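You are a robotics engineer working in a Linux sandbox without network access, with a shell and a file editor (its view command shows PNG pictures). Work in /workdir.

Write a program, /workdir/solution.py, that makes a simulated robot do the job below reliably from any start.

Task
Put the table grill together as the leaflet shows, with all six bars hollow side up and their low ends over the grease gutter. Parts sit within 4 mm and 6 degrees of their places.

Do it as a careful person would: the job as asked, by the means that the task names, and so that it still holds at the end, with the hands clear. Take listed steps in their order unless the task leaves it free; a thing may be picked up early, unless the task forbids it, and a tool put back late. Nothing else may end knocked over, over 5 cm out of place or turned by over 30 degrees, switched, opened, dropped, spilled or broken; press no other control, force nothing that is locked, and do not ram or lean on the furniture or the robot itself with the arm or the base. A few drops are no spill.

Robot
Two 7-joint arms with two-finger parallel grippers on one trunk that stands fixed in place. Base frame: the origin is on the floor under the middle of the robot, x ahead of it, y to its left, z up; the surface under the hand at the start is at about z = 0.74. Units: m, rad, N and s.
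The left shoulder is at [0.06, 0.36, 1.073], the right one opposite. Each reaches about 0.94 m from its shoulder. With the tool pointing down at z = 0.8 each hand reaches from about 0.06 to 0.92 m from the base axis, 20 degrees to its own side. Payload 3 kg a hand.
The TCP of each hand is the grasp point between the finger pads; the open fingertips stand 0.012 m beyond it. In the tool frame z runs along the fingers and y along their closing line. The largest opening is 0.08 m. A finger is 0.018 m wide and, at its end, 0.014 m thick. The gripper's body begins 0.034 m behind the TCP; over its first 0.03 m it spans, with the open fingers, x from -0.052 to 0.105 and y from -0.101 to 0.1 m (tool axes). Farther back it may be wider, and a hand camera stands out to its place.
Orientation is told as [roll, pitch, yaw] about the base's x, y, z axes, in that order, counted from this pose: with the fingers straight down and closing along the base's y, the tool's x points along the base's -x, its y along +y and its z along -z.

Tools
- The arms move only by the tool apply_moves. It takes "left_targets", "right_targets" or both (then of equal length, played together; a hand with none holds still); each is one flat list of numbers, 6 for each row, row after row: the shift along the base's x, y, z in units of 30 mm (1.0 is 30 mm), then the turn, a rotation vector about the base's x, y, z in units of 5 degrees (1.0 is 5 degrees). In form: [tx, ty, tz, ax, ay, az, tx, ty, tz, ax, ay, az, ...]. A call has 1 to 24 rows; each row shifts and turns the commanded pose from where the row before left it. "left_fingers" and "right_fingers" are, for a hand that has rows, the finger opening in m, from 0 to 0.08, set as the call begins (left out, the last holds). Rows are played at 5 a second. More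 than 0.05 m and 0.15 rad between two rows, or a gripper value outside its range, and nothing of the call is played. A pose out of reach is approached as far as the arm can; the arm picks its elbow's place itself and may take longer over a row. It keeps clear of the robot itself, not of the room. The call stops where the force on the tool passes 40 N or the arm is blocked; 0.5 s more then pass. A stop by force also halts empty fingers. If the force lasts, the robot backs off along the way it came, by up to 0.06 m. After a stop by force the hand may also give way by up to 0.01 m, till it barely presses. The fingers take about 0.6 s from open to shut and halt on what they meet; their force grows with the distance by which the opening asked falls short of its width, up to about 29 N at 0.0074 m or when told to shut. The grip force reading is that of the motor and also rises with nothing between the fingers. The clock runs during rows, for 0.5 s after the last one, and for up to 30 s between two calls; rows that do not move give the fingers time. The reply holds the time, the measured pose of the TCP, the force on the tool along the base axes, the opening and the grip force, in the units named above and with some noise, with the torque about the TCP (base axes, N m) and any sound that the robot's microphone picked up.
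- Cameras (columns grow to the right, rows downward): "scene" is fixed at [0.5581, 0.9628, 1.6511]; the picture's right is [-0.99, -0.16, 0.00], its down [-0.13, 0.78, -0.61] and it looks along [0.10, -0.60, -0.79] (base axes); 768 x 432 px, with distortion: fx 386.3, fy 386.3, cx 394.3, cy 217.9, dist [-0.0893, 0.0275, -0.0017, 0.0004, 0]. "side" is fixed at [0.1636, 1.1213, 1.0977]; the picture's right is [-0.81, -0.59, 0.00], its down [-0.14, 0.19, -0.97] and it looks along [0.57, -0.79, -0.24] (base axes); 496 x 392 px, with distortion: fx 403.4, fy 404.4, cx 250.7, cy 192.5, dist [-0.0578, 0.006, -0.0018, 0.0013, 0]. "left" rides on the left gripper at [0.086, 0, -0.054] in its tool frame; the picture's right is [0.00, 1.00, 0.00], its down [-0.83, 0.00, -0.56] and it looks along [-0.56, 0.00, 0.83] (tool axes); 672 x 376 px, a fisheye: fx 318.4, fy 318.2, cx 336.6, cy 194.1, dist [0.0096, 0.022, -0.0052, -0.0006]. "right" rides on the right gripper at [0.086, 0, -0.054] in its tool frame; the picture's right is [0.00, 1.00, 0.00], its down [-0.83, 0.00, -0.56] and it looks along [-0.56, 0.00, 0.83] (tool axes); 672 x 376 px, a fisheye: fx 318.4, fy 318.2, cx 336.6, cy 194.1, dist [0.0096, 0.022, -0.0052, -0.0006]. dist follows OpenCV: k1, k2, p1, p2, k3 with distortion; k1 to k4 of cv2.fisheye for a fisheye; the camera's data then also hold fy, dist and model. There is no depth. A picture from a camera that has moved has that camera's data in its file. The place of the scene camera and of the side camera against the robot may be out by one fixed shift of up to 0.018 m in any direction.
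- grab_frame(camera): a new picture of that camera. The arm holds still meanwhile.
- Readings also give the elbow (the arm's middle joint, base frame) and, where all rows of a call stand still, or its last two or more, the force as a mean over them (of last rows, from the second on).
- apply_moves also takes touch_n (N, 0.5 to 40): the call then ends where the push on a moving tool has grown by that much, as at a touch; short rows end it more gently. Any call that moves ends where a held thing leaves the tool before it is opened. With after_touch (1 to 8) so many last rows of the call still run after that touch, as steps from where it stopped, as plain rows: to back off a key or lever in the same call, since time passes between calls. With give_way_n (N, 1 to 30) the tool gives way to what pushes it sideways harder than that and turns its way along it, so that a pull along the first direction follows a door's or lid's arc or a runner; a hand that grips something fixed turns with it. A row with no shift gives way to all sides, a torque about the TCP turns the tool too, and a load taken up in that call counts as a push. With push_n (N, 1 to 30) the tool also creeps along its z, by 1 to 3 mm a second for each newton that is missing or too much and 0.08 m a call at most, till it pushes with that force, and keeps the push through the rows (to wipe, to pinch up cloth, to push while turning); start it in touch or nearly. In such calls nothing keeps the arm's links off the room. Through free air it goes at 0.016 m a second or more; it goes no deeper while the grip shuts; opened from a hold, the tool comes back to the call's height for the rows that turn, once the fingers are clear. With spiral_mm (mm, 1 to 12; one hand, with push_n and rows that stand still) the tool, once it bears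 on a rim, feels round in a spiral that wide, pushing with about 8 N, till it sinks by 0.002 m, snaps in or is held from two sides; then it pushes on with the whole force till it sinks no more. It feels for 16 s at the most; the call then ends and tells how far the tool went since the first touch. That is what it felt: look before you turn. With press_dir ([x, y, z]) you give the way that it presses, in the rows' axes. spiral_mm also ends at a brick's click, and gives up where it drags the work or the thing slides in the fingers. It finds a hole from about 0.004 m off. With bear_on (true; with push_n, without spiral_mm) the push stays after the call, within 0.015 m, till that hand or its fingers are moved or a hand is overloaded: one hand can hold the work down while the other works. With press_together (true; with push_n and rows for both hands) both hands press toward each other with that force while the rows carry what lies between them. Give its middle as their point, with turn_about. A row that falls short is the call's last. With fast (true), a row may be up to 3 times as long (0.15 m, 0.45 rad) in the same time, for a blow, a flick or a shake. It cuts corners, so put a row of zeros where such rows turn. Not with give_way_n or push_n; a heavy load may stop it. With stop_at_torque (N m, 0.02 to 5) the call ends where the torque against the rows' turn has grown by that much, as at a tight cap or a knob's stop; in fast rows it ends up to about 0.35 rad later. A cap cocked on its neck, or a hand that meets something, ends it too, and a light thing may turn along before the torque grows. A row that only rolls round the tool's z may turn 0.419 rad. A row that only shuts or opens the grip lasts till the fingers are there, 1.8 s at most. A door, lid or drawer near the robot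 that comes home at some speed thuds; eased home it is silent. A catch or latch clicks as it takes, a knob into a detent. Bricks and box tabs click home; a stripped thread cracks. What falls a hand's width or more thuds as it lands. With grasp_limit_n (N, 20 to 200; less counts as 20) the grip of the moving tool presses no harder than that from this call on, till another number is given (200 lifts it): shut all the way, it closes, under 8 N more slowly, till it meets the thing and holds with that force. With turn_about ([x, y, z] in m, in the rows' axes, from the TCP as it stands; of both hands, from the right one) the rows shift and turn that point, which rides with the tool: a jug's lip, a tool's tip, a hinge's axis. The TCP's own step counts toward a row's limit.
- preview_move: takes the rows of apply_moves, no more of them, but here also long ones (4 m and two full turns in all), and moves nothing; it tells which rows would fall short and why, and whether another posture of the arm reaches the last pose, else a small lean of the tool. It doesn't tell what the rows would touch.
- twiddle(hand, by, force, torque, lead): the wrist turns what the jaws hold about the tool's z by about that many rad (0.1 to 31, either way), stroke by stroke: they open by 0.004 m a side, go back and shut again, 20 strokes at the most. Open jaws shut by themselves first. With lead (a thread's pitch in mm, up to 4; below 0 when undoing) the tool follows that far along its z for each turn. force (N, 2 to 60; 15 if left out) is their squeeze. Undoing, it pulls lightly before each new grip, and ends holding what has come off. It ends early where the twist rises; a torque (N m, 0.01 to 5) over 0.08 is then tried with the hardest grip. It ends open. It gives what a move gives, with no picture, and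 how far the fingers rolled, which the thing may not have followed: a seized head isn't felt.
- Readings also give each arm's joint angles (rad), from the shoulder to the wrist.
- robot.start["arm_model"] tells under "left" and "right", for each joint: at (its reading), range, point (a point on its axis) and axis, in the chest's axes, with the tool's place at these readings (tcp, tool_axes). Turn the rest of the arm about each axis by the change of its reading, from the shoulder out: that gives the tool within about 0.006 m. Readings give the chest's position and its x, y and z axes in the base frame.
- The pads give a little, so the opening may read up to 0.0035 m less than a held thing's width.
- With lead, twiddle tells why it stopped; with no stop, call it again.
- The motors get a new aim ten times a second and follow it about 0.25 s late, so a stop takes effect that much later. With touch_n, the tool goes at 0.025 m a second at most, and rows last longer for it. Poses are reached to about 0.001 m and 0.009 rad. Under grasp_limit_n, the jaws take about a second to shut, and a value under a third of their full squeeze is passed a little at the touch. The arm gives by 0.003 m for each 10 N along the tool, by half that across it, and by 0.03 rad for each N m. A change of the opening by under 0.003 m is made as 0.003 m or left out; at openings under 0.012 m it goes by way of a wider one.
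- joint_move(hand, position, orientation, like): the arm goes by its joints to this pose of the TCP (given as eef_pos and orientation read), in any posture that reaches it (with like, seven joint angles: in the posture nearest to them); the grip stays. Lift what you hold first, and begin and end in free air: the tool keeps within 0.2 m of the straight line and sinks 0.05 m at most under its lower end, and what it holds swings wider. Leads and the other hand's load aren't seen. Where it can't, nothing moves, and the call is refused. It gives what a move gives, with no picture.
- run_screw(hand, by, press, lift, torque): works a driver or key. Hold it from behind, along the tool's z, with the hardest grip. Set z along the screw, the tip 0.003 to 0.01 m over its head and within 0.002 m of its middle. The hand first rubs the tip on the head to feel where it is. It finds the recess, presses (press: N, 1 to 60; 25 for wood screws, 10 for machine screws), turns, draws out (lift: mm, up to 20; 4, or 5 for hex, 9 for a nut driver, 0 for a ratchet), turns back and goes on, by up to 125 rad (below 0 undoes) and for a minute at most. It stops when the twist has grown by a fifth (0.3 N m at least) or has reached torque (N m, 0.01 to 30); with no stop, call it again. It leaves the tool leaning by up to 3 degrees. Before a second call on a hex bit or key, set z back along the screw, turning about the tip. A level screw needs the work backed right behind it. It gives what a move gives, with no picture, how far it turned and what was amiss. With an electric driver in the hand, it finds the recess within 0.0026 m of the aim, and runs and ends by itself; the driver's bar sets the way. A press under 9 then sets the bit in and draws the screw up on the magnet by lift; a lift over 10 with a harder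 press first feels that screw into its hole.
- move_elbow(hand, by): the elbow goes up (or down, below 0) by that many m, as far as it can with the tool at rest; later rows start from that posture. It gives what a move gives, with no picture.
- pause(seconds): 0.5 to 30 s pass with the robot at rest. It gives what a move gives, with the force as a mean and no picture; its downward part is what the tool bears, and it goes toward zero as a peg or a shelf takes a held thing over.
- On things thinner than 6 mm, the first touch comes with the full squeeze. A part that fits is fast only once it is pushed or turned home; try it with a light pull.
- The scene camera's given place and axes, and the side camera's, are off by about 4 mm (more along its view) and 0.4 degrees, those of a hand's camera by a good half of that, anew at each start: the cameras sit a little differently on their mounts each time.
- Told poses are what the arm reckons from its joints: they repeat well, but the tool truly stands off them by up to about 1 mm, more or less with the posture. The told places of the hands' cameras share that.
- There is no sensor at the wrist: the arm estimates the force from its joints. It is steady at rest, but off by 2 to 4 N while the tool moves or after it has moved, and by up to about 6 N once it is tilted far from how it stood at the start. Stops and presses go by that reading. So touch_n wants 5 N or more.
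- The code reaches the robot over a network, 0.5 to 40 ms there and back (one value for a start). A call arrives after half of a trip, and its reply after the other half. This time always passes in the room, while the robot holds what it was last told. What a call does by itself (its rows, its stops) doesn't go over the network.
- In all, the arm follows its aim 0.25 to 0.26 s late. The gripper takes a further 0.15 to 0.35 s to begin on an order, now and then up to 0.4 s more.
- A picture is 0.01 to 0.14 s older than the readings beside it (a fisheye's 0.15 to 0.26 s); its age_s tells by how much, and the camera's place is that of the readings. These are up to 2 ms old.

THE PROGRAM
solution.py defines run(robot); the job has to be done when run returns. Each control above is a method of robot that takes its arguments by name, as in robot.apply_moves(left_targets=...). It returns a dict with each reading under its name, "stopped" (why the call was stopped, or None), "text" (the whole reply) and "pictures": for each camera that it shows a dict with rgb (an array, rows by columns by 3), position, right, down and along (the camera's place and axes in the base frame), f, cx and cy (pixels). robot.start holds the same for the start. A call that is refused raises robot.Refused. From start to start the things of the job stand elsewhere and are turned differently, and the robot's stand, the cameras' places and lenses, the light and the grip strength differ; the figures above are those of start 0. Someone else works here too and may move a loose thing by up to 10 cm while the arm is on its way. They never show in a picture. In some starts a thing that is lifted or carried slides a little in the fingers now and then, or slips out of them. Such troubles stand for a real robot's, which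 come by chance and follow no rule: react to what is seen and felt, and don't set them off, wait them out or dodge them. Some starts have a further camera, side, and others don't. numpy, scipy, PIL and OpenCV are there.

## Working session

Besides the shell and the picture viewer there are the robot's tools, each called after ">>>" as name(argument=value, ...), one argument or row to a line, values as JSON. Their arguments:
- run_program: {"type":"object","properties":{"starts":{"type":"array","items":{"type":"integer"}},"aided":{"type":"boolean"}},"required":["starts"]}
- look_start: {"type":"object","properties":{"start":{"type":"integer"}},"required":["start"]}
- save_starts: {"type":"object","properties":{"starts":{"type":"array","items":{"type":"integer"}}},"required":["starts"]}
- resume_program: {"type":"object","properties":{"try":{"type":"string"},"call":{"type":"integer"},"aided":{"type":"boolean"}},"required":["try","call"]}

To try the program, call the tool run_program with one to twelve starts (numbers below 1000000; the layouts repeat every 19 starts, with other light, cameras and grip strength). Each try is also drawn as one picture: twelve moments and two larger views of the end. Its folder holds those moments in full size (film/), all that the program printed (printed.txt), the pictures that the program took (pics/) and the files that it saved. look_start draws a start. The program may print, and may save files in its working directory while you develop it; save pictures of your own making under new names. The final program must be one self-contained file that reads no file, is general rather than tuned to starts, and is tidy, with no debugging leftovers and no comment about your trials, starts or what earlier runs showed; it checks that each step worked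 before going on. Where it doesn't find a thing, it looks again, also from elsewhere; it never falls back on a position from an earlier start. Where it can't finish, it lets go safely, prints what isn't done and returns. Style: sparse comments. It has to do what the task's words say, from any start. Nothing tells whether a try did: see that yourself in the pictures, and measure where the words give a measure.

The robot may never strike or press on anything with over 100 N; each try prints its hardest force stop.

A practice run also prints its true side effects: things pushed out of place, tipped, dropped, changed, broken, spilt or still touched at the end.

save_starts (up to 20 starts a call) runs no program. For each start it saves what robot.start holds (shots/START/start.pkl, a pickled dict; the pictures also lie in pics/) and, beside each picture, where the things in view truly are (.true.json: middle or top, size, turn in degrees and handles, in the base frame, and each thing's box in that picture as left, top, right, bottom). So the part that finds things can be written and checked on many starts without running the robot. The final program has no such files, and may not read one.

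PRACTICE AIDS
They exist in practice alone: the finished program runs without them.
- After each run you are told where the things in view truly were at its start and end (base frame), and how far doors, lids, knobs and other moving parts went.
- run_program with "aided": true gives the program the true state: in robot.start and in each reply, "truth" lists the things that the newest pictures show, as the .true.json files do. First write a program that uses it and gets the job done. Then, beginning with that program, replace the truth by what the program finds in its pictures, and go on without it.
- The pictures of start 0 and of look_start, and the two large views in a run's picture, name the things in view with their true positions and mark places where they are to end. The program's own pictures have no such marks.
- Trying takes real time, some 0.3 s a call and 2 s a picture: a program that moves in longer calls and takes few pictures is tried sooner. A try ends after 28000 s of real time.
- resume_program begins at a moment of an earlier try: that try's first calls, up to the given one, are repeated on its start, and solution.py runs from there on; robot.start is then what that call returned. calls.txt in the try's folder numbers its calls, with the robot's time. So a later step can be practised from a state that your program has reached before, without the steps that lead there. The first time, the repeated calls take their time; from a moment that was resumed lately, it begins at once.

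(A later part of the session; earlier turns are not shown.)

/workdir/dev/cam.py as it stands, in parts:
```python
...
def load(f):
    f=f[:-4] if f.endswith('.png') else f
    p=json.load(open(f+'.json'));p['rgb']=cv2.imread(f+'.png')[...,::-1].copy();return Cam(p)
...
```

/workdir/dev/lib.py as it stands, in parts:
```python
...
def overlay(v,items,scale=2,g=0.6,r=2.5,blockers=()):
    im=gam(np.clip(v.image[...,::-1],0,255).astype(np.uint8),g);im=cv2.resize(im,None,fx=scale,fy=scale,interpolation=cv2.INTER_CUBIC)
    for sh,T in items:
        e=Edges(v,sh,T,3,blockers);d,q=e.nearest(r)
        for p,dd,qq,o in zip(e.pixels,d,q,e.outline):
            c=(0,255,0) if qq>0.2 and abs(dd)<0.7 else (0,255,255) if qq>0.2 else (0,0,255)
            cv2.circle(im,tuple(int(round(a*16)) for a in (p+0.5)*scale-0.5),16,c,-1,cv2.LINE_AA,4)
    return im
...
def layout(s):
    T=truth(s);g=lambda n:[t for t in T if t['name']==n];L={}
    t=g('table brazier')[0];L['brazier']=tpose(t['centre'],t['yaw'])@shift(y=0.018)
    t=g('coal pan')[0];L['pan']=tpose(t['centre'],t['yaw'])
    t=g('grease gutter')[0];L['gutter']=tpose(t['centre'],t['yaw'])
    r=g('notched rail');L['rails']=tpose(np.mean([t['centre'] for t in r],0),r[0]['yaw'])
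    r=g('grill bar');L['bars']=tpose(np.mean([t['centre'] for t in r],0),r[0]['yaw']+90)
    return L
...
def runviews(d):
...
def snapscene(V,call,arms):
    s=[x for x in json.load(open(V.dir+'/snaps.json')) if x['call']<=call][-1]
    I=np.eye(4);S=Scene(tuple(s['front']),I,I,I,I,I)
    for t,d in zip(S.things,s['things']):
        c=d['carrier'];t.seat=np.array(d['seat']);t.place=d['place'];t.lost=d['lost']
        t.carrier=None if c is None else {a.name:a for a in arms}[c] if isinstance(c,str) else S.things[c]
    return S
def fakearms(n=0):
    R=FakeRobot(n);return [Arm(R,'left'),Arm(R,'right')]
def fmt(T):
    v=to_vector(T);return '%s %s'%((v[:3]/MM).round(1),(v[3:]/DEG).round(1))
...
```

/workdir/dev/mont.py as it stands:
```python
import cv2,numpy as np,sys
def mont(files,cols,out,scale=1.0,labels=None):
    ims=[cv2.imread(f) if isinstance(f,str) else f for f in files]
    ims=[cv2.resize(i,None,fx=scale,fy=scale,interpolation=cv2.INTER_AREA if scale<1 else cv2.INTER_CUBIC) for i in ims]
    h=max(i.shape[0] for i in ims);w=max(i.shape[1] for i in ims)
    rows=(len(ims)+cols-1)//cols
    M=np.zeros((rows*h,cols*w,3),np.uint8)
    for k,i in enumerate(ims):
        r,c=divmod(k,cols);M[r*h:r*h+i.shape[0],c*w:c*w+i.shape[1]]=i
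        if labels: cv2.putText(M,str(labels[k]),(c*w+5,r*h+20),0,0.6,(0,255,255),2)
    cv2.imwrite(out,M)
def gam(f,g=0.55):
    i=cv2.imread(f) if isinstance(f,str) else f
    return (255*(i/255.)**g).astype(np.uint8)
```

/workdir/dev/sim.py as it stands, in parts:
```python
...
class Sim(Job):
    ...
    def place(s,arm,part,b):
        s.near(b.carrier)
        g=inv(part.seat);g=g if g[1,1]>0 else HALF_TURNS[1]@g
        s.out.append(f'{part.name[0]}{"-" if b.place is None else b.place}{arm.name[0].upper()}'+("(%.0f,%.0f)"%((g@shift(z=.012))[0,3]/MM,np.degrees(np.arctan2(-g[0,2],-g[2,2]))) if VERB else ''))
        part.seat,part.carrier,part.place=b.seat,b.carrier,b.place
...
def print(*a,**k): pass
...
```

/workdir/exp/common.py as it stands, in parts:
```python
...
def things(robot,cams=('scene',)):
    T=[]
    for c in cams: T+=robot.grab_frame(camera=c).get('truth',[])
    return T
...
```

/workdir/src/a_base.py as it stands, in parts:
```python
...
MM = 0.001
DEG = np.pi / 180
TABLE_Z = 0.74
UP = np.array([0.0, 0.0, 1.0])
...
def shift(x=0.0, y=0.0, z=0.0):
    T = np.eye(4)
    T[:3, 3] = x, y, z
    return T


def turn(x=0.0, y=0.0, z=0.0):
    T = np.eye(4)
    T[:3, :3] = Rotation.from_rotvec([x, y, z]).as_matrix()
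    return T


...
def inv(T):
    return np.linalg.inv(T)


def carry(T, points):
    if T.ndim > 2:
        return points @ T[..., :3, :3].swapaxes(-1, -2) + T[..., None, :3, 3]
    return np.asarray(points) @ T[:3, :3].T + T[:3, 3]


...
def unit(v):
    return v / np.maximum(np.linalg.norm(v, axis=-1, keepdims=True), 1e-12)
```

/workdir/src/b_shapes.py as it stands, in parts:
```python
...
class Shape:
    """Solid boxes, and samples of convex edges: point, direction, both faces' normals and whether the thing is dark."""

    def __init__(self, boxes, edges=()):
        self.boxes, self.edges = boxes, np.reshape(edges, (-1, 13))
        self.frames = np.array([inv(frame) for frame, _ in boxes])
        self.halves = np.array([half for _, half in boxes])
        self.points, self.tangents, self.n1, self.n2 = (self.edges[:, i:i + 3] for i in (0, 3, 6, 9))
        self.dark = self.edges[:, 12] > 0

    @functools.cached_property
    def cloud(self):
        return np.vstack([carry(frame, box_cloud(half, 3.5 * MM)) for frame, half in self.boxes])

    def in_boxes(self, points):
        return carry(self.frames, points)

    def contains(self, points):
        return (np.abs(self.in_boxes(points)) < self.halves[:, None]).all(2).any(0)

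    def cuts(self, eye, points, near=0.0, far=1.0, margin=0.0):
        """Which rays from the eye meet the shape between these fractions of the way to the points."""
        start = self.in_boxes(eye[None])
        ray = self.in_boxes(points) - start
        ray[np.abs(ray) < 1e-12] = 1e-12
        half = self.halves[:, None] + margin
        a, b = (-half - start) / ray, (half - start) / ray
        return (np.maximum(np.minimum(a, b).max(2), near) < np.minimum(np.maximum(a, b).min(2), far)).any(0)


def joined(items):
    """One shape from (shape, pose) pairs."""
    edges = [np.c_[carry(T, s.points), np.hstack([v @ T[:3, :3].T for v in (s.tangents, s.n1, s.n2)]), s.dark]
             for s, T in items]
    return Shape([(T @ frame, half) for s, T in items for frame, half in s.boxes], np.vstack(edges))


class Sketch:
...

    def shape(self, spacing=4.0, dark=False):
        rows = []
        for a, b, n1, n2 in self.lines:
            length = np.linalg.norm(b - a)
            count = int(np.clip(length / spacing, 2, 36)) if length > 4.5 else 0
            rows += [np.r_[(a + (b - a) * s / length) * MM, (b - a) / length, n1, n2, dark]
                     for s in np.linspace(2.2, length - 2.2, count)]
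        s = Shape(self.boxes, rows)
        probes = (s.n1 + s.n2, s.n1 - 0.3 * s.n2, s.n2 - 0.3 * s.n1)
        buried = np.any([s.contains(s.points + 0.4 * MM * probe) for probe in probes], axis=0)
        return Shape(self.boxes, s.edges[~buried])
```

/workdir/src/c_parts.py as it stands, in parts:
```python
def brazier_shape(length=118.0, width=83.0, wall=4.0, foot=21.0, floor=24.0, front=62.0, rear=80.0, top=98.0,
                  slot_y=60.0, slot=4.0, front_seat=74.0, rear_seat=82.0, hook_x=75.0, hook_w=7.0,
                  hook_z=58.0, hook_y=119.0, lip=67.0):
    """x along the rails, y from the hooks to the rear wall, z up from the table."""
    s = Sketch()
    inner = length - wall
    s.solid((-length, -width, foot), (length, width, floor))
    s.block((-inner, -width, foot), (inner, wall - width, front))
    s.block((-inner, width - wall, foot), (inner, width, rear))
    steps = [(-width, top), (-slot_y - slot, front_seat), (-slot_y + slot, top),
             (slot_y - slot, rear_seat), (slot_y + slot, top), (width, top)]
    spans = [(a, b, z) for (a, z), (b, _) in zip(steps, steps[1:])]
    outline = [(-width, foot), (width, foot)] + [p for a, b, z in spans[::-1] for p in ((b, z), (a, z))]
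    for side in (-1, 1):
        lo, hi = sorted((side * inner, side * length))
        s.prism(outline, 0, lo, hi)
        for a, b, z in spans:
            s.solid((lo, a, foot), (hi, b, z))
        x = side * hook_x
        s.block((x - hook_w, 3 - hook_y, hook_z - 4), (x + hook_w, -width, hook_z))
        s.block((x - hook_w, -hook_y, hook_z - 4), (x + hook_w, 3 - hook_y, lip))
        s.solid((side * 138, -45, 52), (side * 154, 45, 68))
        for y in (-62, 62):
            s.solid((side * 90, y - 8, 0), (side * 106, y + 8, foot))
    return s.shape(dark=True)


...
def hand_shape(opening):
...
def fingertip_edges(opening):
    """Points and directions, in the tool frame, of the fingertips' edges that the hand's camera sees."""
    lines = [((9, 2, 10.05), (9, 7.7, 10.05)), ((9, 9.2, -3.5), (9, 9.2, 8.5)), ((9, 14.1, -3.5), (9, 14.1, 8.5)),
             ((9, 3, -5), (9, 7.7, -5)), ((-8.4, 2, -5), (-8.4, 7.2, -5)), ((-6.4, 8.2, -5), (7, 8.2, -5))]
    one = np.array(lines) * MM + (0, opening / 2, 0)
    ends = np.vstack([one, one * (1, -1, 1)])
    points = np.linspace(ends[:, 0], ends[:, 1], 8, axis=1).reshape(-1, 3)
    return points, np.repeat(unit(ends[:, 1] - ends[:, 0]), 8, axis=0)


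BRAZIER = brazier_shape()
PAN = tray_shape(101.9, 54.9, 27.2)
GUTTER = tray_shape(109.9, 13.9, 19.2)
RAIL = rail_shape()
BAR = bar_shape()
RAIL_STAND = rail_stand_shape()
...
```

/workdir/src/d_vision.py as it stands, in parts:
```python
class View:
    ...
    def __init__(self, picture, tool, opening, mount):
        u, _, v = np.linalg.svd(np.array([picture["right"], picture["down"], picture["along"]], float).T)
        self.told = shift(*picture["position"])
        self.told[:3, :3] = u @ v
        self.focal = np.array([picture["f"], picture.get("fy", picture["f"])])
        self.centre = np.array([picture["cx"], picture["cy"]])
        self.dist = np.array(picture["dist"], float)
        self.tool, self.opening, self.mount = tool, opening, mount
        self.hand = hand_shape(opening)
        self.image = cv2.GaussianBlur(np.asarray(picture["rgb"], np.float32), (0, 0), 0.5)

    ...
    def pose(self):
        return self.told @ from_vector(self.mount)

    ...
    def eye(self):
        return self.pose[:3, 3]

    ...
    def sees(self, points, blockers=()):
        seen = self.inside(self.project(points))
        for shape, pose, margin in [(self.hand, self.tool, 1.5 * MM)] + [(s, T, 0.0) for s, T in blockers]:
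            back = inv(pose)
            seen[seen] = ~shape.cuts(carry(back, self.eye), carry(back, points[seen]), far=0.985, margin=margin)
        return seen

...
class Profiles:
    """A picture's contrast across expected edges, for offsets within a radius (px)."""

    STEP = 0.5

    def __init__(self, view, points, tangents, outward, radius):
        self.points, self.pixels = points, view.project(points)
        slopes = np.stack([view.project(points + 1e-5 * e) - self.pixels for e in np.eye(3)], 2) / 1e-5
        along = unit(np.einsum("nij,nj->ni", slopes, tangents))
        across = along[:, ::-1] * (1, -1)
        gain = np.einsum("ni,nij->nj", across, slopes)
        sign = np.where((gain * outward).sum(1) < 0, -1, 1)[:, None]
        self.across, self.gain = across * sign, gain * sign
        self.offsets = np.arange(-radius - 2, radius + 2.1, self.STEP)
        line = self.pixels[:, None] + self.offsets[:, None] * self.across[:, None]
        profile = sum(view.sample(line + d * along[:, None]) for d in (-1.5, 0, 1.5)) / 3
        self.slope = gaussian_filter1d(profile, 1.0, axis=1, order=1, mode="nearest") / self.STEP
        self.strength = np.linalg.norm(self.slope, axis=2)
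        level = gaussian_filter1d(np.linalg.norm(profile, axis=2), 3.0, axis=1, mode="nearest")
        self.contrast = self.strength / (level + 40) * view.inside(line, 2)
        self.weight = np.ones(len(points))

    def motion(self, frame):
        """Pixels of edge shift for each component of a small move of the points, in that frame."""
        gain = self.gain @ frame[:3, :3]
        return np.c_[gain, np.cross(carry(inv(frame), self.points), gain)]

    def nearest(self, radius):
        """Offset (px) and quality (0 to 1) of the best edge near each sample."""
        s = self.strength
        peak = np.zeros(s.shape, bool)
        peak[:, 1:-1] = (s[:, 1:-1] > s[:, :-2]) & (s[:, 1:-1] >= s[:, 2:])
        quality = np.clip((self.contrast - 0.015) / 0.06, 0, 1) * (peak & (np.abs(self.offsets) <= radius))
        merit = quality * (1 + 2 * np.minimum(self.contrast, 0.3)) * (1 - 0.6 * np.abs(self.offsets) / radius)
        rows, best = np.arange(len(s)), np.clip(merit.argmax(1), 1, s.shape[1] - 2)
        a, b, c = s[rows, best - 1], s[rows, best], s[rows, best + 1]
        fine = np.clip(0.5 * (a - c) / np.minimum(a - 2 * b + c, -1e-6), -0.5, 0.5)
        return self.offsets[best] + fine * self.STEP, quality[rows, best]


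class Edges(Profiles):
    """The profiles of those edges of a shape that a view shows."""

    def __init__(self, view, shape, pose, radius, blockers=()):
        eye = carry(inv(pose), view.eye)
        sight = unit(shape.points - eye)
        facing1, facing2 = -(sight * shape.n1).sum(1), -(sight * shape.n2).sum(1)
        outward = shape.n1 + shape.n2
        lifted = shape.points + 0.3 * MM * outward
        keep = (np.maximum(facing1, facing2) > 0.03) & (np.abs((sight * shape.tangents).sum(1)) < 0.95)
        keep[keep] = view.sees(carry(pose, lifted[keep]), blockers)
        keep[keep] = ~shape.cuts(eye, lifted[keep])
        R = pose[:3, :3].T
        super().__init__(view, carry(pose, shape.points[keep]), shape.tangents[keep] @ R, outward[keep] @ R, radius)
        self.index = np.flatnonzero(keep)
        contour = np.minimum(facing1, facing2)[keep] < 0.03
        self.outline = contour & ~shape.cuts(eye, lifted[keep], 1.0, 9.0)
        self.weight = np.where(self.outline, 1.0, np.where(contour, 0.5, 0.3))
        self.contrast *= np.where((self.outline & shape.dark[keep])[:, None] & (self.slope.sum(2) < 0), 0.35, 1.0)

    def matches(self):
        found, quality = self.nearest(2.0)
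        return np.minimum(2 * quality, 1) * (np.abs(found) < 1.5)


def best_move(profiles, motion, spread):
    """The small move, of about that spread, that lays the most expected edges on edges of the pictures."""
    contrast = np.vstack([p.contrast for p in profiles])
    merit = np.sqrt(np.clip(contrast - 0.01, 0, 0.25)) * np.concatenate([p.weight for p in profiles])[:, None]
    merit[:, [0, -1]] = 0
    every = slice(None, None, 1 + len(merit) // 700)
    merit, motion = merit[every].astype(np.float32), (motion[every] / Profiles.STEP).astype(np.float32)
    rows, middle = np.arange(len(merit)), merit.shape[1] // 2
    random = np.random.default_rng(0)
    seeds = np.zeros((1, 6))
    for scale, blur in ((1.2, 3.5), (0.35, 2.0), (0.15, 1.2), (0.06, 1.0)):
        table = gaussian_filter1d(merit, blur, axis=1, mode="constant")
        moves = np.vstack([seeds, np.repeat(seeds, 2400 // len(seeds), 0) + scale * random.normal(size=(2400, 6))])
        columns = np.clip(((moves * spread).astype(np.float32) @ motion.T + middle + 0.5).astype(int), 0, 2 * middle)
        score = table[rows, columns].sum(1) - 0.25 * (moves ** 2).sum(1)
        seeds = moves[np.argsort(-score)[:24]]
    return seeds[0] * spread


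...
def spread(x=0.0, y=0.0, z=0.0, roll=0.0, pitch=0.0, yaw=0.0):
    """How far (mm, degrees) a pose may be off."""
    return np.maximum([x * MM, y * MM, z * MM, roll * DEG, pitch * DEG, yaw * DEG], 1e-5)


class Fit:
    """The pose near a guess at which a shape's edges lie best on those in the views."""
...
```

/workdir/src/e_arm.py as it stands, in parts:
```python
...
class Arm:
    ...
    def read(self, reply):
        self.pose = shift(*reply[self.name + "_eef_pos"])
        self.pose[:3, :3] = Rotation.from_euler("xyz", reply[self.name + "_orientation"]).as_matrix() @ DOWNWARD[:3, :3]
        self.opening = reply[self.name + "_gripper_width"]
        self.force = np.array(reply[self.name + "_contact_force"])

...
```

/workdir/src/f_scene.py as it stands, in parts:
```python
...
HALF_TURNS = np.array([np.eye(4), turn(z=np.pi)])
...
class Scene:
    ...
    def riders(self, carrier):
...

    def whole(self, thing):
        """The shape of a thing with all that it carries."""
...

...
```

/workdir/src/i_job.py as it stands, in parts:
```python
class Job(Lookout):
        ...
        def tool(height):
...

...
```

```bash
cd /workdir; cp -r src /tmp/src_013; python3 - <<'E'
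import re
def sub(f,a,b,n=1):
    s=open(f).read();assert s.count(a)>=1,(f,a);open(f,'w').write(s.replace(a,b) if n==0 else s.replace(a,b,n))
f='src/d_vision.py'
sub(f,'''        self.hand = hand_shape(opening)
''','''        self.hand, self.load = hand_shape(opening), []
''')
sub(f,"[(s, T, 0.0) for s, T in blockers]:","[(s, T, 0.0) for s, T in [*blockers, *self.load]]:")
sub(f,'''    """A picture's contrast across expected edges, for offsets within a radius (px)."""

    STEP = 0.5

    def __init__(self, view, points, tangents, outward, radius):''','''    """A picture's contrast across expected edges. Offsets count in pixels, or in grains where those look larger."""

    STEP = 0.5

    def __init__(self, view, points, tangents, outward, radius, grain=0.0):''')
sub(f,'''        self.across, self.gain = across * sign, gain * sign
''','''        scale = np.maximum(grain * np.linalg.norm(gain, axis=1, keepdims=True), 1.0)
        self.across, self.gain = across * sign * scale, gain * sign / scale
''')
sub(f,'''"""Pixels of edge shift for each''','''"""The edges' shift for each''')
sub(f,'"""Offset (px) and quality','"""Offset and quality')
sub(f,'''        super().__init__(view, carry(pose, shape.points[keep]), shape.tangents[keep] @ R, outward[keep] @ R, radius)
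''','''        super().__init__(view, carry(pose, shape.points[keep]), shape.tangents[keep] @ R, outward[keep] @ R, radius,
                         self.GRAIN)
''')
sub(f,'''that a view shows."""

''','''that a view shows."""

    GRAIN = 0.6 * MM

''')
E
cat > dev/t17.py <<'E'
from lib import *
# replay of the looks during place(): brazier and in-hand fits against the inspection
Edges.GRAIN=float(sys.argv[1])*MM;DZ=float(sys.argv[2])*MM
arms=fakearms();KIND=sys.argv[3]
for run in sys.argv[4:]:
  V=runviews(run);SN=json.load(open(V.dir+'/snaps.json'))
  for m in {id(V[k].mount):V[k].mount for k in (0,1)}.values(): m[:3]+=np.array([0,0.5624,-0.8269])*DZ
  for i,s in enumerate(SN[:-3]):
    S=snapscene(V,s['call'],arms)
    held=[t for t,d in zip(S.things,s['things']) if isinstance(d['carrier'],str)]
    if not held or SN[i+1]['view']-s['view']<3 or held[0].name[0] not in KIND: continue
    idx=S.things.index(held[0]);after=[x for x in SN[i+1:] if x['view']>SN[i+1]['view']]
    if not after or after[0]['things'][idx]['place'] is None: continue
    part=held[0];part.seat=np.array(s['things'][idx]['seat']);seat0=part.seat.copy()
    k=SN[i+1]['view'];A=snapscene(V,after[0]['call'],arms);A.things[idx].carrier=A.brazier;A.things[idx].seat=np.array(after[0]['things'][idx]['seat'])
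    ref=Fit(A.whole(A.brazier),A.brazier.pose,[V[k]],spread(2,2,1,0,0,1)).pose
    final=Fit(part.shape,ref@A.things[idx].seat,[V[k]],part.kind.play,[(A.whole(A.brazier),ref)][:0]+[(BRAZIER,ref)]).pose
    true_seat=min((inv(V[k-1].tool)@final@h for h in HALF_TURNS),key=lambda T:-np.trace(inv(seat0)@T))
    views=[];B=shift(z=TABLE_Z-S.brazier.pose[2,3])@S.brazier.pose;o=[];o2=[]
    for j in (s['view'],s['view']+1,k-1):
        v=V[j];v.load=[];bl=[(S.whole(S.brazier),B)]
        P=v.tool@part.seat
        st,sl=(Fit(part.shape,P,[v],d,bl,reach=r,pivot=inv(part.seat)) for d,r in ((spread(1,0.3,0.7,1,0.7,0.3),8),(spread(6,0.4,4,3,6,0.3),32)))
        o2.append('%+.1f/%.2f %+.1f/%.2f'%((inv(seat0)@inv(v.tool)@st.pose)[0,3]/MM,st.support,(inv(seat0)@inv(v.tool)@sl.pose)[0,3]/MM,sl.support))
        v.load=[(part.shape,st.pose)];views.append(v)
        f=Fit(S.whole(S.brazier),B,views[:1]+views[1:][-1:],spread(3,3,1,0,0,1) if len(views)==1 else spread(1,1,1,0,0,.3));B=f.pose
        o.append('%s %.2f'%(((inv(ref)@B)[:3,3]/MM).round(1),f.latest))
    print(run[-7:],part.name[:3],s['view'],'z%.1f'%((ref[2,3]-TABLE_Z)/MM),'B',*o,'| x %+.1f:'%((inv(seat0)@true_seat)[0,3]/MM),' ; '.join(o2))
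E
cd dev; (OMP_NUM_THREADS=1 python3 t17.py 0.6 1.0 cg 013_start3 013_start4 013_start6 013_start7 013_start8 > o2.txt 2>&1 &) ; OMP_NUM_THREADS=1 python3 t17.py 0 0 cg 013_start3 013_start4 013_start6 013_start7 013_start8; sleep 5; echo; cat o2.txt
```

```text
_start3 coa 32 z-1.6 B [-0.3  3.7  0.9] 0.86 [-0.3  3.7  0.9] 0.76 [-0.3  3.7  1.1] 0.59 | x +1.4: +0.6/0.85 +0.7/0.95 ; +0.8/0.88 +1.0/0.97 ; +1.1/0.90 +1.1/0.95
_start3 gut 54 z-1.7 B [-0.5 -0.2 -0.5] 0.92 [-0.7  0.1 -0.4] 0.82 [-0.6 -0.  -0.5] 0.75 | x +0.9: -1.0/0.77 -1.1/0.83 ; -0.9/0.80 -2.2/0.81 ; -1.0/0.70 -4.1/0.77
_start6 coa 45 z-1.4 B [ 0.2 -0.1  0.7] 0.95 [0.2 0.  0.1] 0.93 [ 0.3 -0.1 -0.1] 0.69 | x -1.6: -0.6/0.91 -0.6/0.90 ; -0.4/0.85 -1.6/0.91 ; -0.1/0.78 -1.4/0.90
_start6 gut 63 z-1.8 B [0.9 0.2 0. ] 0.90 [ 0.8 -0.1  0.4] 0.83 [ 0.9  0.2 -0. ] 0.58 | x -1.2: -0.5/0.58 -0.4/0.79 ; -0.2/0.62 +2.0/0.78 ; -0.4/0.70 -0.5/0.73
_start7 coa 34 z-1.8 B [0.7 3.  0.7] 0.81 [0.7 3.  0. ] 0.78 [ 0.7  3.1 -0.5] 0.68 | x +0.3: +0.8/0.87 +3.0/0.76 ; +0.7/0.90 +0.8/0.91 ; +0.8/0.85 +0.8/0.85
_start7 gut 52 z-2.7 B [-0.1  0.1  0.5] 0.92 [0.1 0.5 0.6] 0.86 [0.5 0.7 0.2] 0.66 | x -0.2: +0.8/0.72 +0.6/0.74 ; +0.9/0.79 +1.8/0.80 ; +1.2/0.73 +2.3/0.78
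_start8 coa 26 z-0.8 B [0.4 0.7 0.1] 0.76 [ 0.4  1.1 -0.4] 0.87 [0.5 1.6 0.3] 0.66 | x +2.6: +1.5/0.68 +1.5/0.69 ; +1.8/0.72 +2.7/0.84 ; -0.3/0.78 -0.2/0.79
_start8 gut 56 z-0.6 B [ 0.   0.1 -0. ] 0.82 [-0.4  0.1 -0.1] 0.73 [-0.1  0.1  0.1] 0.68 | x -4.5: +1.5/0.58 -3.9/0.57 ; -0.5/0.32 -4.2/0.66 ; -0.6/0.44 -3.9/0.63

_start3 coa 32 z-0.7 B [-0.4  3.7  0.7] 0.86 [-0.4  3.7  0.9] 0.85 [-0.4  3.7  1. ] 0.87 | x +1.3: +0.6/0.94 +0.4/0.97 ; +0.4/0.97 +0.4/0.96 ; +0.7/0.95 +0.9/0.95
_start3 gut 54 z-0.8 B [-0.2 -0.2 -0.4] 0.92 [-0.4  0.  -0.4] 0.93 [-0.3 -0.1 -0.4] 0.89 | x +0.6: -1.2/0.92 -1.1/0.86 ; -1.0/0.89 -1.1/0.92 ; -1.4/0.93 -1.7/0.89
_start6 coa 45 z-0.5 B [ 0.1 -0.2  0.2] 0.95 [ 0.1 -0.1 -0.1] 1.00 [ 0.1 -0.1 -0.3] 0.92 | x -1.3: -0.5/0.95 -0.5/0.95 ; +0.1/0.89 -1.3/0.94 ; +0.3/0.89 -1.2/0.97
_start6 gut 63 z-0.9 B [0.4 0.2 0. ] 0.91 [ 0.3 -0.   0.3] 0.84 [0.3 0.2 0. ] 0.77 | x -0.4: +0.2/0.82 +0.3/0.98 ; +0.3/0.80 +1.8/0.87 ; -0.1/0.82 +2.4/0.83
_start7 coa 34 z-0.8 B [ 0.6 -0.8  0.4] 0.91 [ 0.6 -0.3  0.1] 0.96 [ 0.7 -0.6 -0.3] 0.94 | x +0.6: +0.9/0.90 +3.8/0.91 ; +0.8/0.90 +1.2/0.91 ; +1.0/0.94 +1.0/0.95
_start7 gut 52 z-1.7 B [-0.4  0.1  0.5] 0.92 [-0.2  0.3  0.6] 0.94 [-0.1  0.2  0.5] 0.85 | x +0.1: +0.9/0.87 +0.8/0.86 ; +0.9/0.90 +0.6/0.89 ; +1.3/0.88 +1.1/0.91
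_start8 coa 26 z0.2 B [ 0.3  0.6 -0.4] 0.76 [ 0.3  1.  -0.4] 0.93 [ 0.3  1.3 -0.1] 0.93 | x +2.3: -0.8/0.76 -0.7/0.71 ; +1.5/0.86 +1.6/0.90 ; -0.6/0.93 -0.5/0.92
_start8 gut 56 z0.3 B [ 0.3  0.2 -0. ] 0.82 [0.  0.1 0.1] 0.81 [0.2 0.  0.1] 0.88 | x -4.2: +1.3/0.75 -3.7/0.74 ; +0.1/0.49 -4.0/0.79 ; -0.5/0.69 -3.7/0.70
```

```bash
cd /workdir/dev; OMP_NUM_THREADS=1 python3 - <<'E'
from lib import *
V=runviews('013_start3');arms=fakearms()
SN=json.load(open(V.dir+'/snaps.json'))
s=[x for x in SN if x['view']==32][-1];S=snapscene(V,s['call'],arms)
v=V[32];seat=np.array(s['things'][3]['seat']);B=S.brazier.pose
ld=[(PAN,v.tool@seat)]
ims=[]
for dy in (0,-3.7):
    f=Fit(BRAZIER,B@shift(y=dy*MM),[v],spread(.7,.7,1,0,0,.3),ld);print(fmt(inv(B)@f.pose),f.support)
    ims.append(overlay(v,[(BRAZIER,f.pose)],2.4,0.5,blockers=ld))
mont(ims,1,'m1.png',1,['a','b'])
for f in V.fits:
    if f['shape']=='brazier' and f['views'][-1]>=12 and f['views'][-1]<45 and f['support']>.6: print(f['views'],fmt(inv(B)@np.array(f['pose'])),round(f['support'],2))
E
```

```text
[-0.  -0.2  0.4] [-0.   0.   0.2] 0.9147830477864766
[-0.  -0.4  0.1] [-0.   0.   0.2] 0.8910475636769297
[11, 12] [-27.5  96.4  -0.2] [0.  0.  0.4] 0.93
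[13] [-3.  -2.4  0.6] [0.  0.  0.4] 0.86
[16] [-4.2 -1.5  0.8] [0.  0.  0.9] 0.94
[16, 17] [-4.2 -1.2  1. ] [0.  0.  0.8] 0.62
[17, 18] [-3.3  2.3  0.3] [0.  0.  0.6] 0.65
[18, 19] [-2.9  1.9  0.1] [0.  0.  0.4] 0.74
[19, 20] [-3.   1.9  0.1] [0.  0.  0.5] 0.64
[21] [-2.2 -2.3  0.1] [0.  0.  0.3] 0.83
[21, 22] [-1.7 -2.5 -0. ] [0.  0.  0.3] 0.91
[23] [-0.1  0.3 -0. ] [0. 0. 0.] 0.96
[23, 24] [-0.   0.2  0.1] [ 0.   0.  -0.1] 0.93
[25] [-0.1  3.5  0.3] [0.  0.  0.1] 0.84
[25, 26] [-0.1  3.5  0.2] [0.  0.  0.1] 0.63
[26, 27] [0.4 4.1 1.8] [0.  0.  0.1] 0.63
[28] [-0.2 -0.1 -0.1] [0.  0.  0.1] 0.89
[28, 29] [-0.2 -0.4 -0.3] [-0.   0.   0.1] 0.96
[30] [-0.   0.  -0.2] [-0.  0.  0.] 0.96
[30, 31] [-0.  0.  0.] [ 0. -0. -0.] 0.88
[32] [-0.   3.6  0.3] [-0.  -0.   0.2] 0.86
[32, 33] [-0.1  3.6  0.5] [-0.  -0.   0.1] 0.63
[33, 34] [-0.4  0.  -0.1] [-0.  -0.   0.1] 0.75
[34, 35] [-0.2  0.   0. ] [-0.  -0.   0.1] 0.87
[35, 36] [-0.4  3.5  0.8] [-0.  -0.   0.2] 0.66
[36, 37] [-0.5  0.3  0.3] [ 0.  -0.   0.1] 0.88
[37, 38] [-0.4  0.2  0.1] [ 0.  -0.   0.1] 0.74
[39] [ 0.2 -0.1 -0.3] [-0.  -0.   0.1] 0.92
[42] [-3.  -2.  -0.7] [-0.   0.  -0.3] 0.9
[42, 43] [-2.  -2.  -0.3] [0. 0. 0.] 0.72
[43, 44] [-2.8 -1.8 -0.1] [-0.   0.   0.5] 0.79
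```

View /workdir/dev/m1.png

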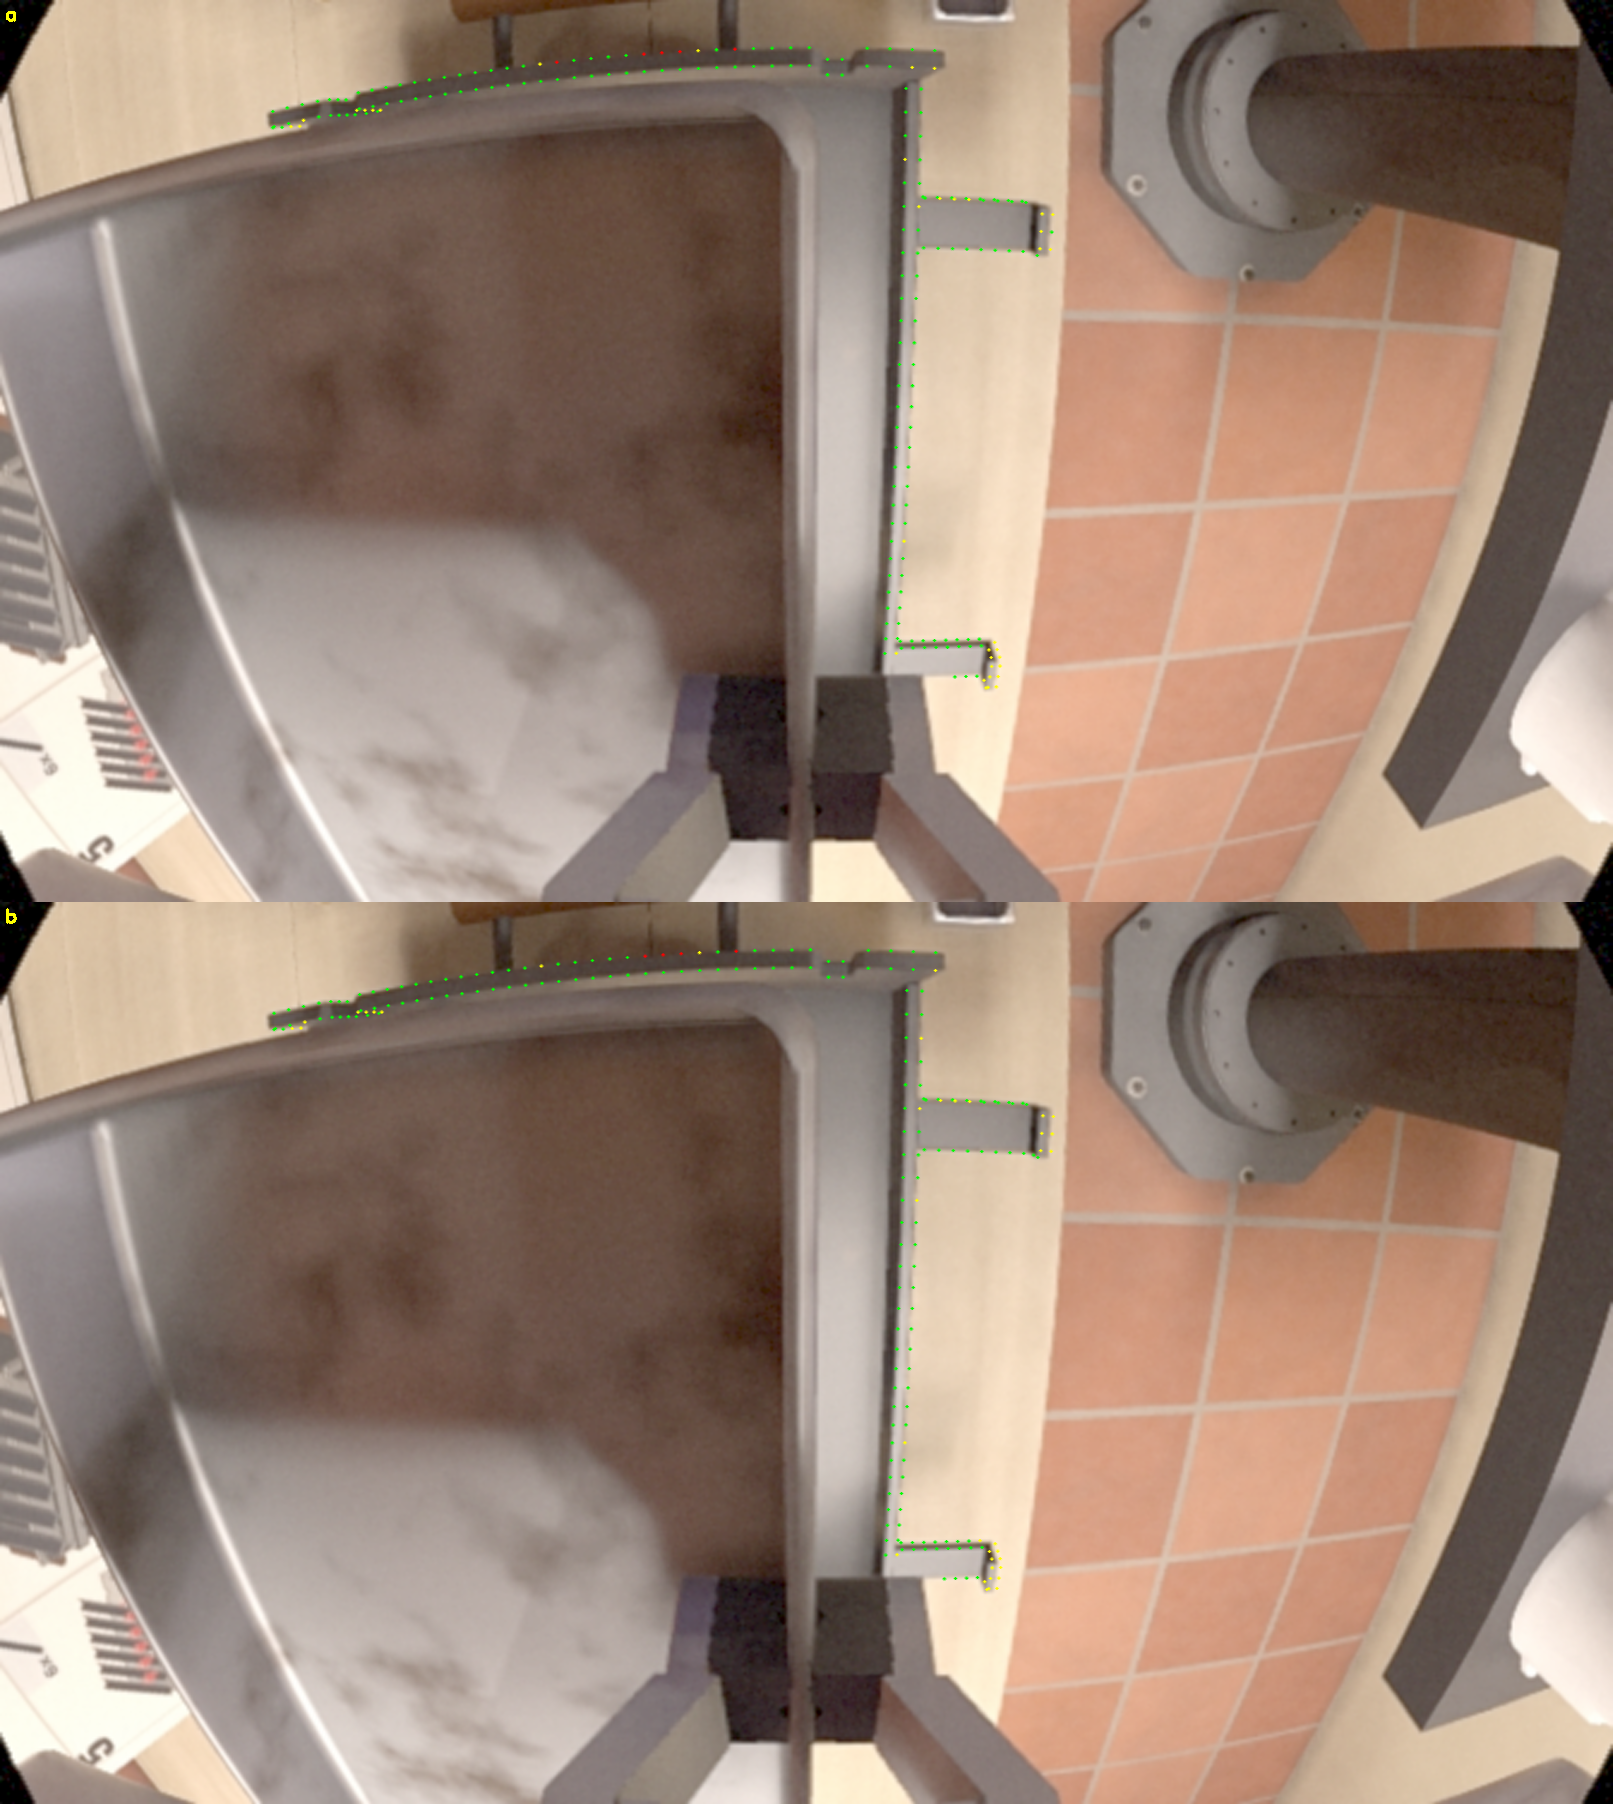

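```bash
cd /workdir; python3 - <<'E'
def sub(f,a,b,n=1):
    s=open(f).read();assert s.count(a)>=1,(f,a);open(f,'w').write(s.replace(a,b) if n==0 else s.replace(a,b,n))
f='src/c_parts.py'
sub(f,'''    lines = [((9, 2, 10.05), (9, 7.7, 10.05)), ((9, 9.2, -3.5), (9, 9.2, 8.5)), ((9, 14.1, -3.5), (9, 14.1, 8.5)),
             ((9, 3, -5), (9, 7.7, -5)), ((-8.4, 2, -5), (-8.4, 7.2, -5)), ((-6.4, 8.2, -5), (7, 8.2, -5))]''',
'''    lines = [((9, 2, 8.85), (9, 7.7, 8.85)), ((9, 9.2, -4.7), (9, 9.2, 7.3)), ((9, 14.1, -4.7), (9, 14.1, 7.3)),
             ((9, 3, -6.2), (9, 7.7, -6.2)), ((-8.4, 2, -6.2), (-8.4, 7.2, -6.2)), ((-6.4, 8.2, -6.2), (7, 8.2, -6.2))]''')
sub(f,'''    for side in (-1, 1):
        lo, hi = sorted((side * inner, side * length))
''','''    s.hollow(inner, width - wall, floor)
    for side in (-1, 1):
        lo, hi = sorted((side * inner, side * length))
''')
f='src/b_shapes.py'
sub(f,'''    def shape(self, spacing''','''    def hollow(self, length, width, z):
        """The creases between a floor and the four walls round it."""
        corners = np.array([(-length, -width, z), (length, -width, z), (length, width, z), (-length, width, z)])
        self.lines += [(a, b, UP, np.cross(UP, unit(b - a))) for a, b in zip(corners, np.roll(corners, -1, 0))]

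    def shape(self, spacing''')
sub(f,'''        buried = np.any([s.contains(s.points + 0.4 * MM * probe) for probe in probes], axis=0)
        return Shape(self.boxes, s.edges[~buried])''','''        front, *sides = (s.contains(s.points + 0.4 * MM * probe) for probe in probes)
        return Shape(self.boxes, s.edges[~front & (sides[0] == sides[1])])''')
sub(f,"samples of convex edges","samples of edges")
E
cat > dev/t18.py <<'E'
from lib import *
# builds cases: single views of the brazier with a reference pose
arms=fakearms();cases=[]
for run in '013_start3 013_start4 013_start5 013_start6 013_start7 013_start8 011_start1 011_start2'.split():
  V=runviews(run);SN=json.load(open(V.dir+'/snaps.json'))
  for m in {id(V[k].mount):V[k].mount for k in (0,1)}.values(): m[:3]+=np.array([0,0.5624,-0.8269])*1.2*MM
  for i,s in enumerate(SN[:-3]):
    S=snapscene(V,s['call'],arms)
    held=[t for t,d in zip(S.things,s['things']) if isinstance(d['carrier'],str)]
    if not held or SN[i+1]['view']-s['view']<2 or held[0].name[0] not in 'cg' or s['goal'][2] is None: continue
    part=held[0];k=SN[i+1]['view']
    if k>=len(V.log): continue
    fs=[f for f in V.fits if f['shape']=='brazier' and f['views']==[k]]
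    if not fs: continue
    ref=np.array(fs[0]['pose']);sh=S.whole(S.brazier)
    for j in (s['view'],k-2):
        v=V[j];v.load=[(part.shape,v.tool@part.seat)]
        f=Fit(sh,ref,[v],spread(.7,.7,1,0,0,.3),reach=5)
        print(run[-7:],part.name[:3],j,fmt(inv(ref)@f.pose),'%.2f'%f.support,end=' | ')
        cases.append((run,j,v.mount.copy(),[(p.name,p.seat) for p in S.riders(S.brazier)],part.name,part.seat,f.pose))
    print()
pickle.dump(cases,open('cases_b.pkl','wb'))
E
cd dev; OMP_NUM_THREADS=1 python3 -c "
from lib import *
print([len(s.points) for s in (BRAZIER,PAN,GUTTER,RAIL,BAR,RAIL_STAND)])
import importlib
g={};exec(''.join(open(f).read() for f in sorted(glob.glob('/tmp/src_013/[a-c]_*.py'))),g);print([len(g[s].points) for s in ('BRAZIER','PAN','GUTTER','RAIL','BAR','RAIL_STAND')])"; OMP_NUM_THREADS=1 python3 t18.py
```

```text
[876, 392, 258, 376, 228, 492]
[732, 392, 258, 376, 228, 492]
_start3 coa 16 [-1.8  0.6  0.9] [-0.  -0.   0.5] 0.91 | _start3 coa 19 [ 0.  -0.2 -0.1] [-0.  -0.  -0.1] 0.90 | 
_start3 coa 25 [-0.1 -0.3  1.4] [-0.  0.  0.] 0.93 | _start3 coa 26 [-0.2  0.   0.9] [-0. -0. -0.] 0.96 | 
_start3 coa 32 [-0.4 -0.1  1.3] [-0.   0.   0.1] 0.92 | _start3 coa 37 [-0.6  0.   1. ] [-0.  -0.  -0.1] 0.97 | 
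_start3 gut 54 [-0.5 -0.2  0.7] [ 0. -0.  0.] 0.91 | _start3 gut 55 [-0.8 -0.1  1.7] [ 0.  -0.  -0.1] 0.98 | 
_start4 coa 11 [ 0.5 -0.1  0.4] [-0.   0.  -0.5] 0.94 | _start4 coa 12 [1.1 0.3 0.6] [-0.   0.   0.1] 0.99 | 
_start6 coa 11 [-0.  -0.2  1.5] [-0.  -0.  -0.1] 0.90 | _start6 coa 12 [0.1 0.2 0.7] [-0.  -0.   0.1] 0.97 | 
_start6 coa 18 [0.5 0.1 1.1] [-0. -0. -0.] 0.95 | _start6 coa 21 [0.4 0.2 0.9] [-0.   0.   0.1] 0.95 | 
_start6 coa 27 [0.5 0.  1. ] [-0. -0.  0.] 0.94 | _start6 coa 30 [0.3 0.2 1.2] [-0. -0. -0.] 0.96 | 
_start6 coa 36 [ 0.2 -0.2  1. ] [-0.  -0.   0.1] 0.95 | _start6 coa 39 [-0.3  0.2  0.8] [-0.  -0.   0.1] 0.98 | 
_start6 coa 45 [ 0.5 -0.2  0.7] [-0. -0. -0.] 0.94 | _start6 coa 46 [ 0.5 -0.   0.6] [-0.  0.  0.] 0.98 | 
_start6 gut 63 [0.6 0.2 1.1] [ 0. -0. -0.] 0.90 | _start6 gut 64 [ 0.4 -0.2  1.6] [ 0.  -0.  -0.1] 0.84 | 
_start7 coa 20 [-0.2 -0.   0.7] [-0.  -0.   0.1] 0.95 | _start7 coa 21 [0.2 0.3 1.2] [-0.  -0.   0.1] 0.95 | 
_start7 coa 27 [1.  0.1 0.3] [-0.  0. -0.] 0.90 | _start7 coa 28 [1.  0.4 0.6] [-0.   0.   0.1] 0.95 | 
_start7 coa 34 [ 0.8 -0.8  0.7] [-0.  0. -0.] 0.91 | _start7 coa 35 [ 0.6 -0.   0.6] [-0.  0.  0.] 0.97 | 
_start7 gut 52 [-0.1  0.2  1.5] [ 0.  -0.  -0.1] 0.92 | _start7 gut 53 [0.4 0.8 1.9] [0. 0. 0.] 0.94 | 
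_start8 coa 15 [0.5 0.3 0.5] [-0.  -0.   0.1] 0.82 | _start8 coa 20 [0.4 0.4 0.8] [-0.  0.  0.] 0.94 | 
_start8 coa 26 [0.6 0.4 0.3] [-0.   0.   0.1] 0.75 | _start8 coa 27 [0.6 1.  0.2] [-0.   0.   0.1] 0.92 | 
_start8 gut 56 [-0.   0.2  1. ] [ 0.  -0.  -0.1] 0.84 | _start8 gut 59 [-0.3 -0.5  1.7] [ 0.  -0.  -0.2] 0.88 | Traceback (most recent call last):
  File "/workdir/dev/t18.py", line 10, in <module>
    if not held or SN[i+1]['view']-s['view']<2 or held[0].name[0] not in 'cg' or s['goal'][2] is None: continue
                                                                                 ~^^^^^^^^
KeyError: 'goal'
```

```bash
cd /workdir/dev; sed -i "s/ 011_start1 011_start2'/'/" t18.py; OMP_NUM_THREADS=1 python3 t18.py >/dev/null; cat > t19.py <<'E'
from lib import *
import lib
cases=pickle.load(open('cases_b.pkl','rb'));R={}
def variant(mode):
    def bm(profiles,motion,spread):
        c=np.vstack([p.contrast for p in profiles]);w=np.concatenate([p.weight for p in profiles])[:,None]
        s=np.vstack([p.strength for p in profiles]);peak=np.zeros(s.shape,bool);peak[:,1:-1]=(s[:,1:-1]>s[:,:-2])&(s[:,1:-1]>=s[:,2:])
        if mode==0: merit=np.sqrt(np.clip(c-0.01,0,0.25))*w;bl=(3.5,2,1.2,1)
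        else:
            top,bonus={1:(0.04,0),2:(0.04,2),3:(0.08,2),4:(0.02,1)}[mode]
            merit=2*peak*np.clip((c-0.012)/top,0,1)*(1+bonus*np.minimum(c,0.3))*w;bl=(4,2.6,1.8,1.6)
        merit[:, [0, -1]] = 0
        every = slice(None, None, 1 + len(merit) // 700)
        merit, motion = merit[every].astype(np.float32), (motion[every] / Profiles.STEP).astype(np.float32)
        rows, middle = np.arange(len(merit)), merit.shape[1] // 2
        random = np.random.default_rng(0)
        seeds = np.zeros((1, 6))
        for scale, blur in zip((1.2,0.35,0.15,0.06),bl):
            table = gaussian_filter1d(merit, blur, axis=1, mode="constant")
            moves = np.vstack([seeds, np.repeat(seeds, 2400 // len(seeds), 0) + scale * random.normal(size=(2400, 6))])
            columns = np.clip(((moves * spread).astype(np.float32) @ motion.T + middle + 0.5).astype(int), 0, 2 * middle)
            score = table[rows, columns].sum(1) - 0.25 * (moves ** 2).sum(1)
            seeds = moves[np.argsort(-score)[:24]]
        return seeds[0] * spread
    lib.best_move=bm
NM={'coal pan':PAN,'gutter':GUTTER,'rail':RAIL,'bar':BAR}
if __name__=='__main__':
  for mode in map(int,sys.argv[1:]):
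    variant(mode);rng=np.random.default_rng(0);errs=[];bad=[]
    for run,j,m,riders,name,seat,ref in cases:
        V=R.setdefault(run,runviews(run));v=V[j];v.mount=m;v.load=[(NM[name],v.tool@seat)]
        sh=joined([(BRAZIER,np.eye(4))]+[(NM[n],T) for n,T in riders])
        for t in range(4):
            g=shift(z=TABLE_Z-ref[2,3])@ref@shift(*rng.normal(size=2)*2*MM)@turn(z=rng.normal()*0.5*DEG)
            f=Fit(sh,g,[v],spread(3,3,1,0,0,1));e=np.linalg.norm((f.pose-ref)[:2,3])/MM;errs.append(e)
            if e>2: bad.append(run[-1]+':%d'%j)
    print(mode,len(errs),'jumps',len(bad),'median %.2f'%np.median(errs),sorted(set(bad)))
E
(OMP_NUM_THREADS=1 python3 t19.py 0 1 > o2.txt &) ; OMP_NUM_THREADS=1 python3 t19.py 2 3 4; cat o2.txt
```

```text
2 144 jumps 8 median 0.09 ['3:26', '3:37', '6:12', '7:21', '7:28', '8:27']
3 144 jumps 9 median 0.10 ['3:26', '3:32', '3:37', '6:12', '6:39', '8:27']
4 144 jumps 8 median 0.09 ['3:26', '3:37', '6:12', '6:39', '7:21', '7:28']
0 144 jumps 23 median 0.11 ['3:19', '3:25', '3:26', '3:32', '3:37', '6:12', '6:21', '6:39', '6:45', '6:46', '7:28', '7:34', '8:15', '8:27']
1 144 jumps 6 median 0.09 ['3:26', '3:37', '6:12', '7:21']
```

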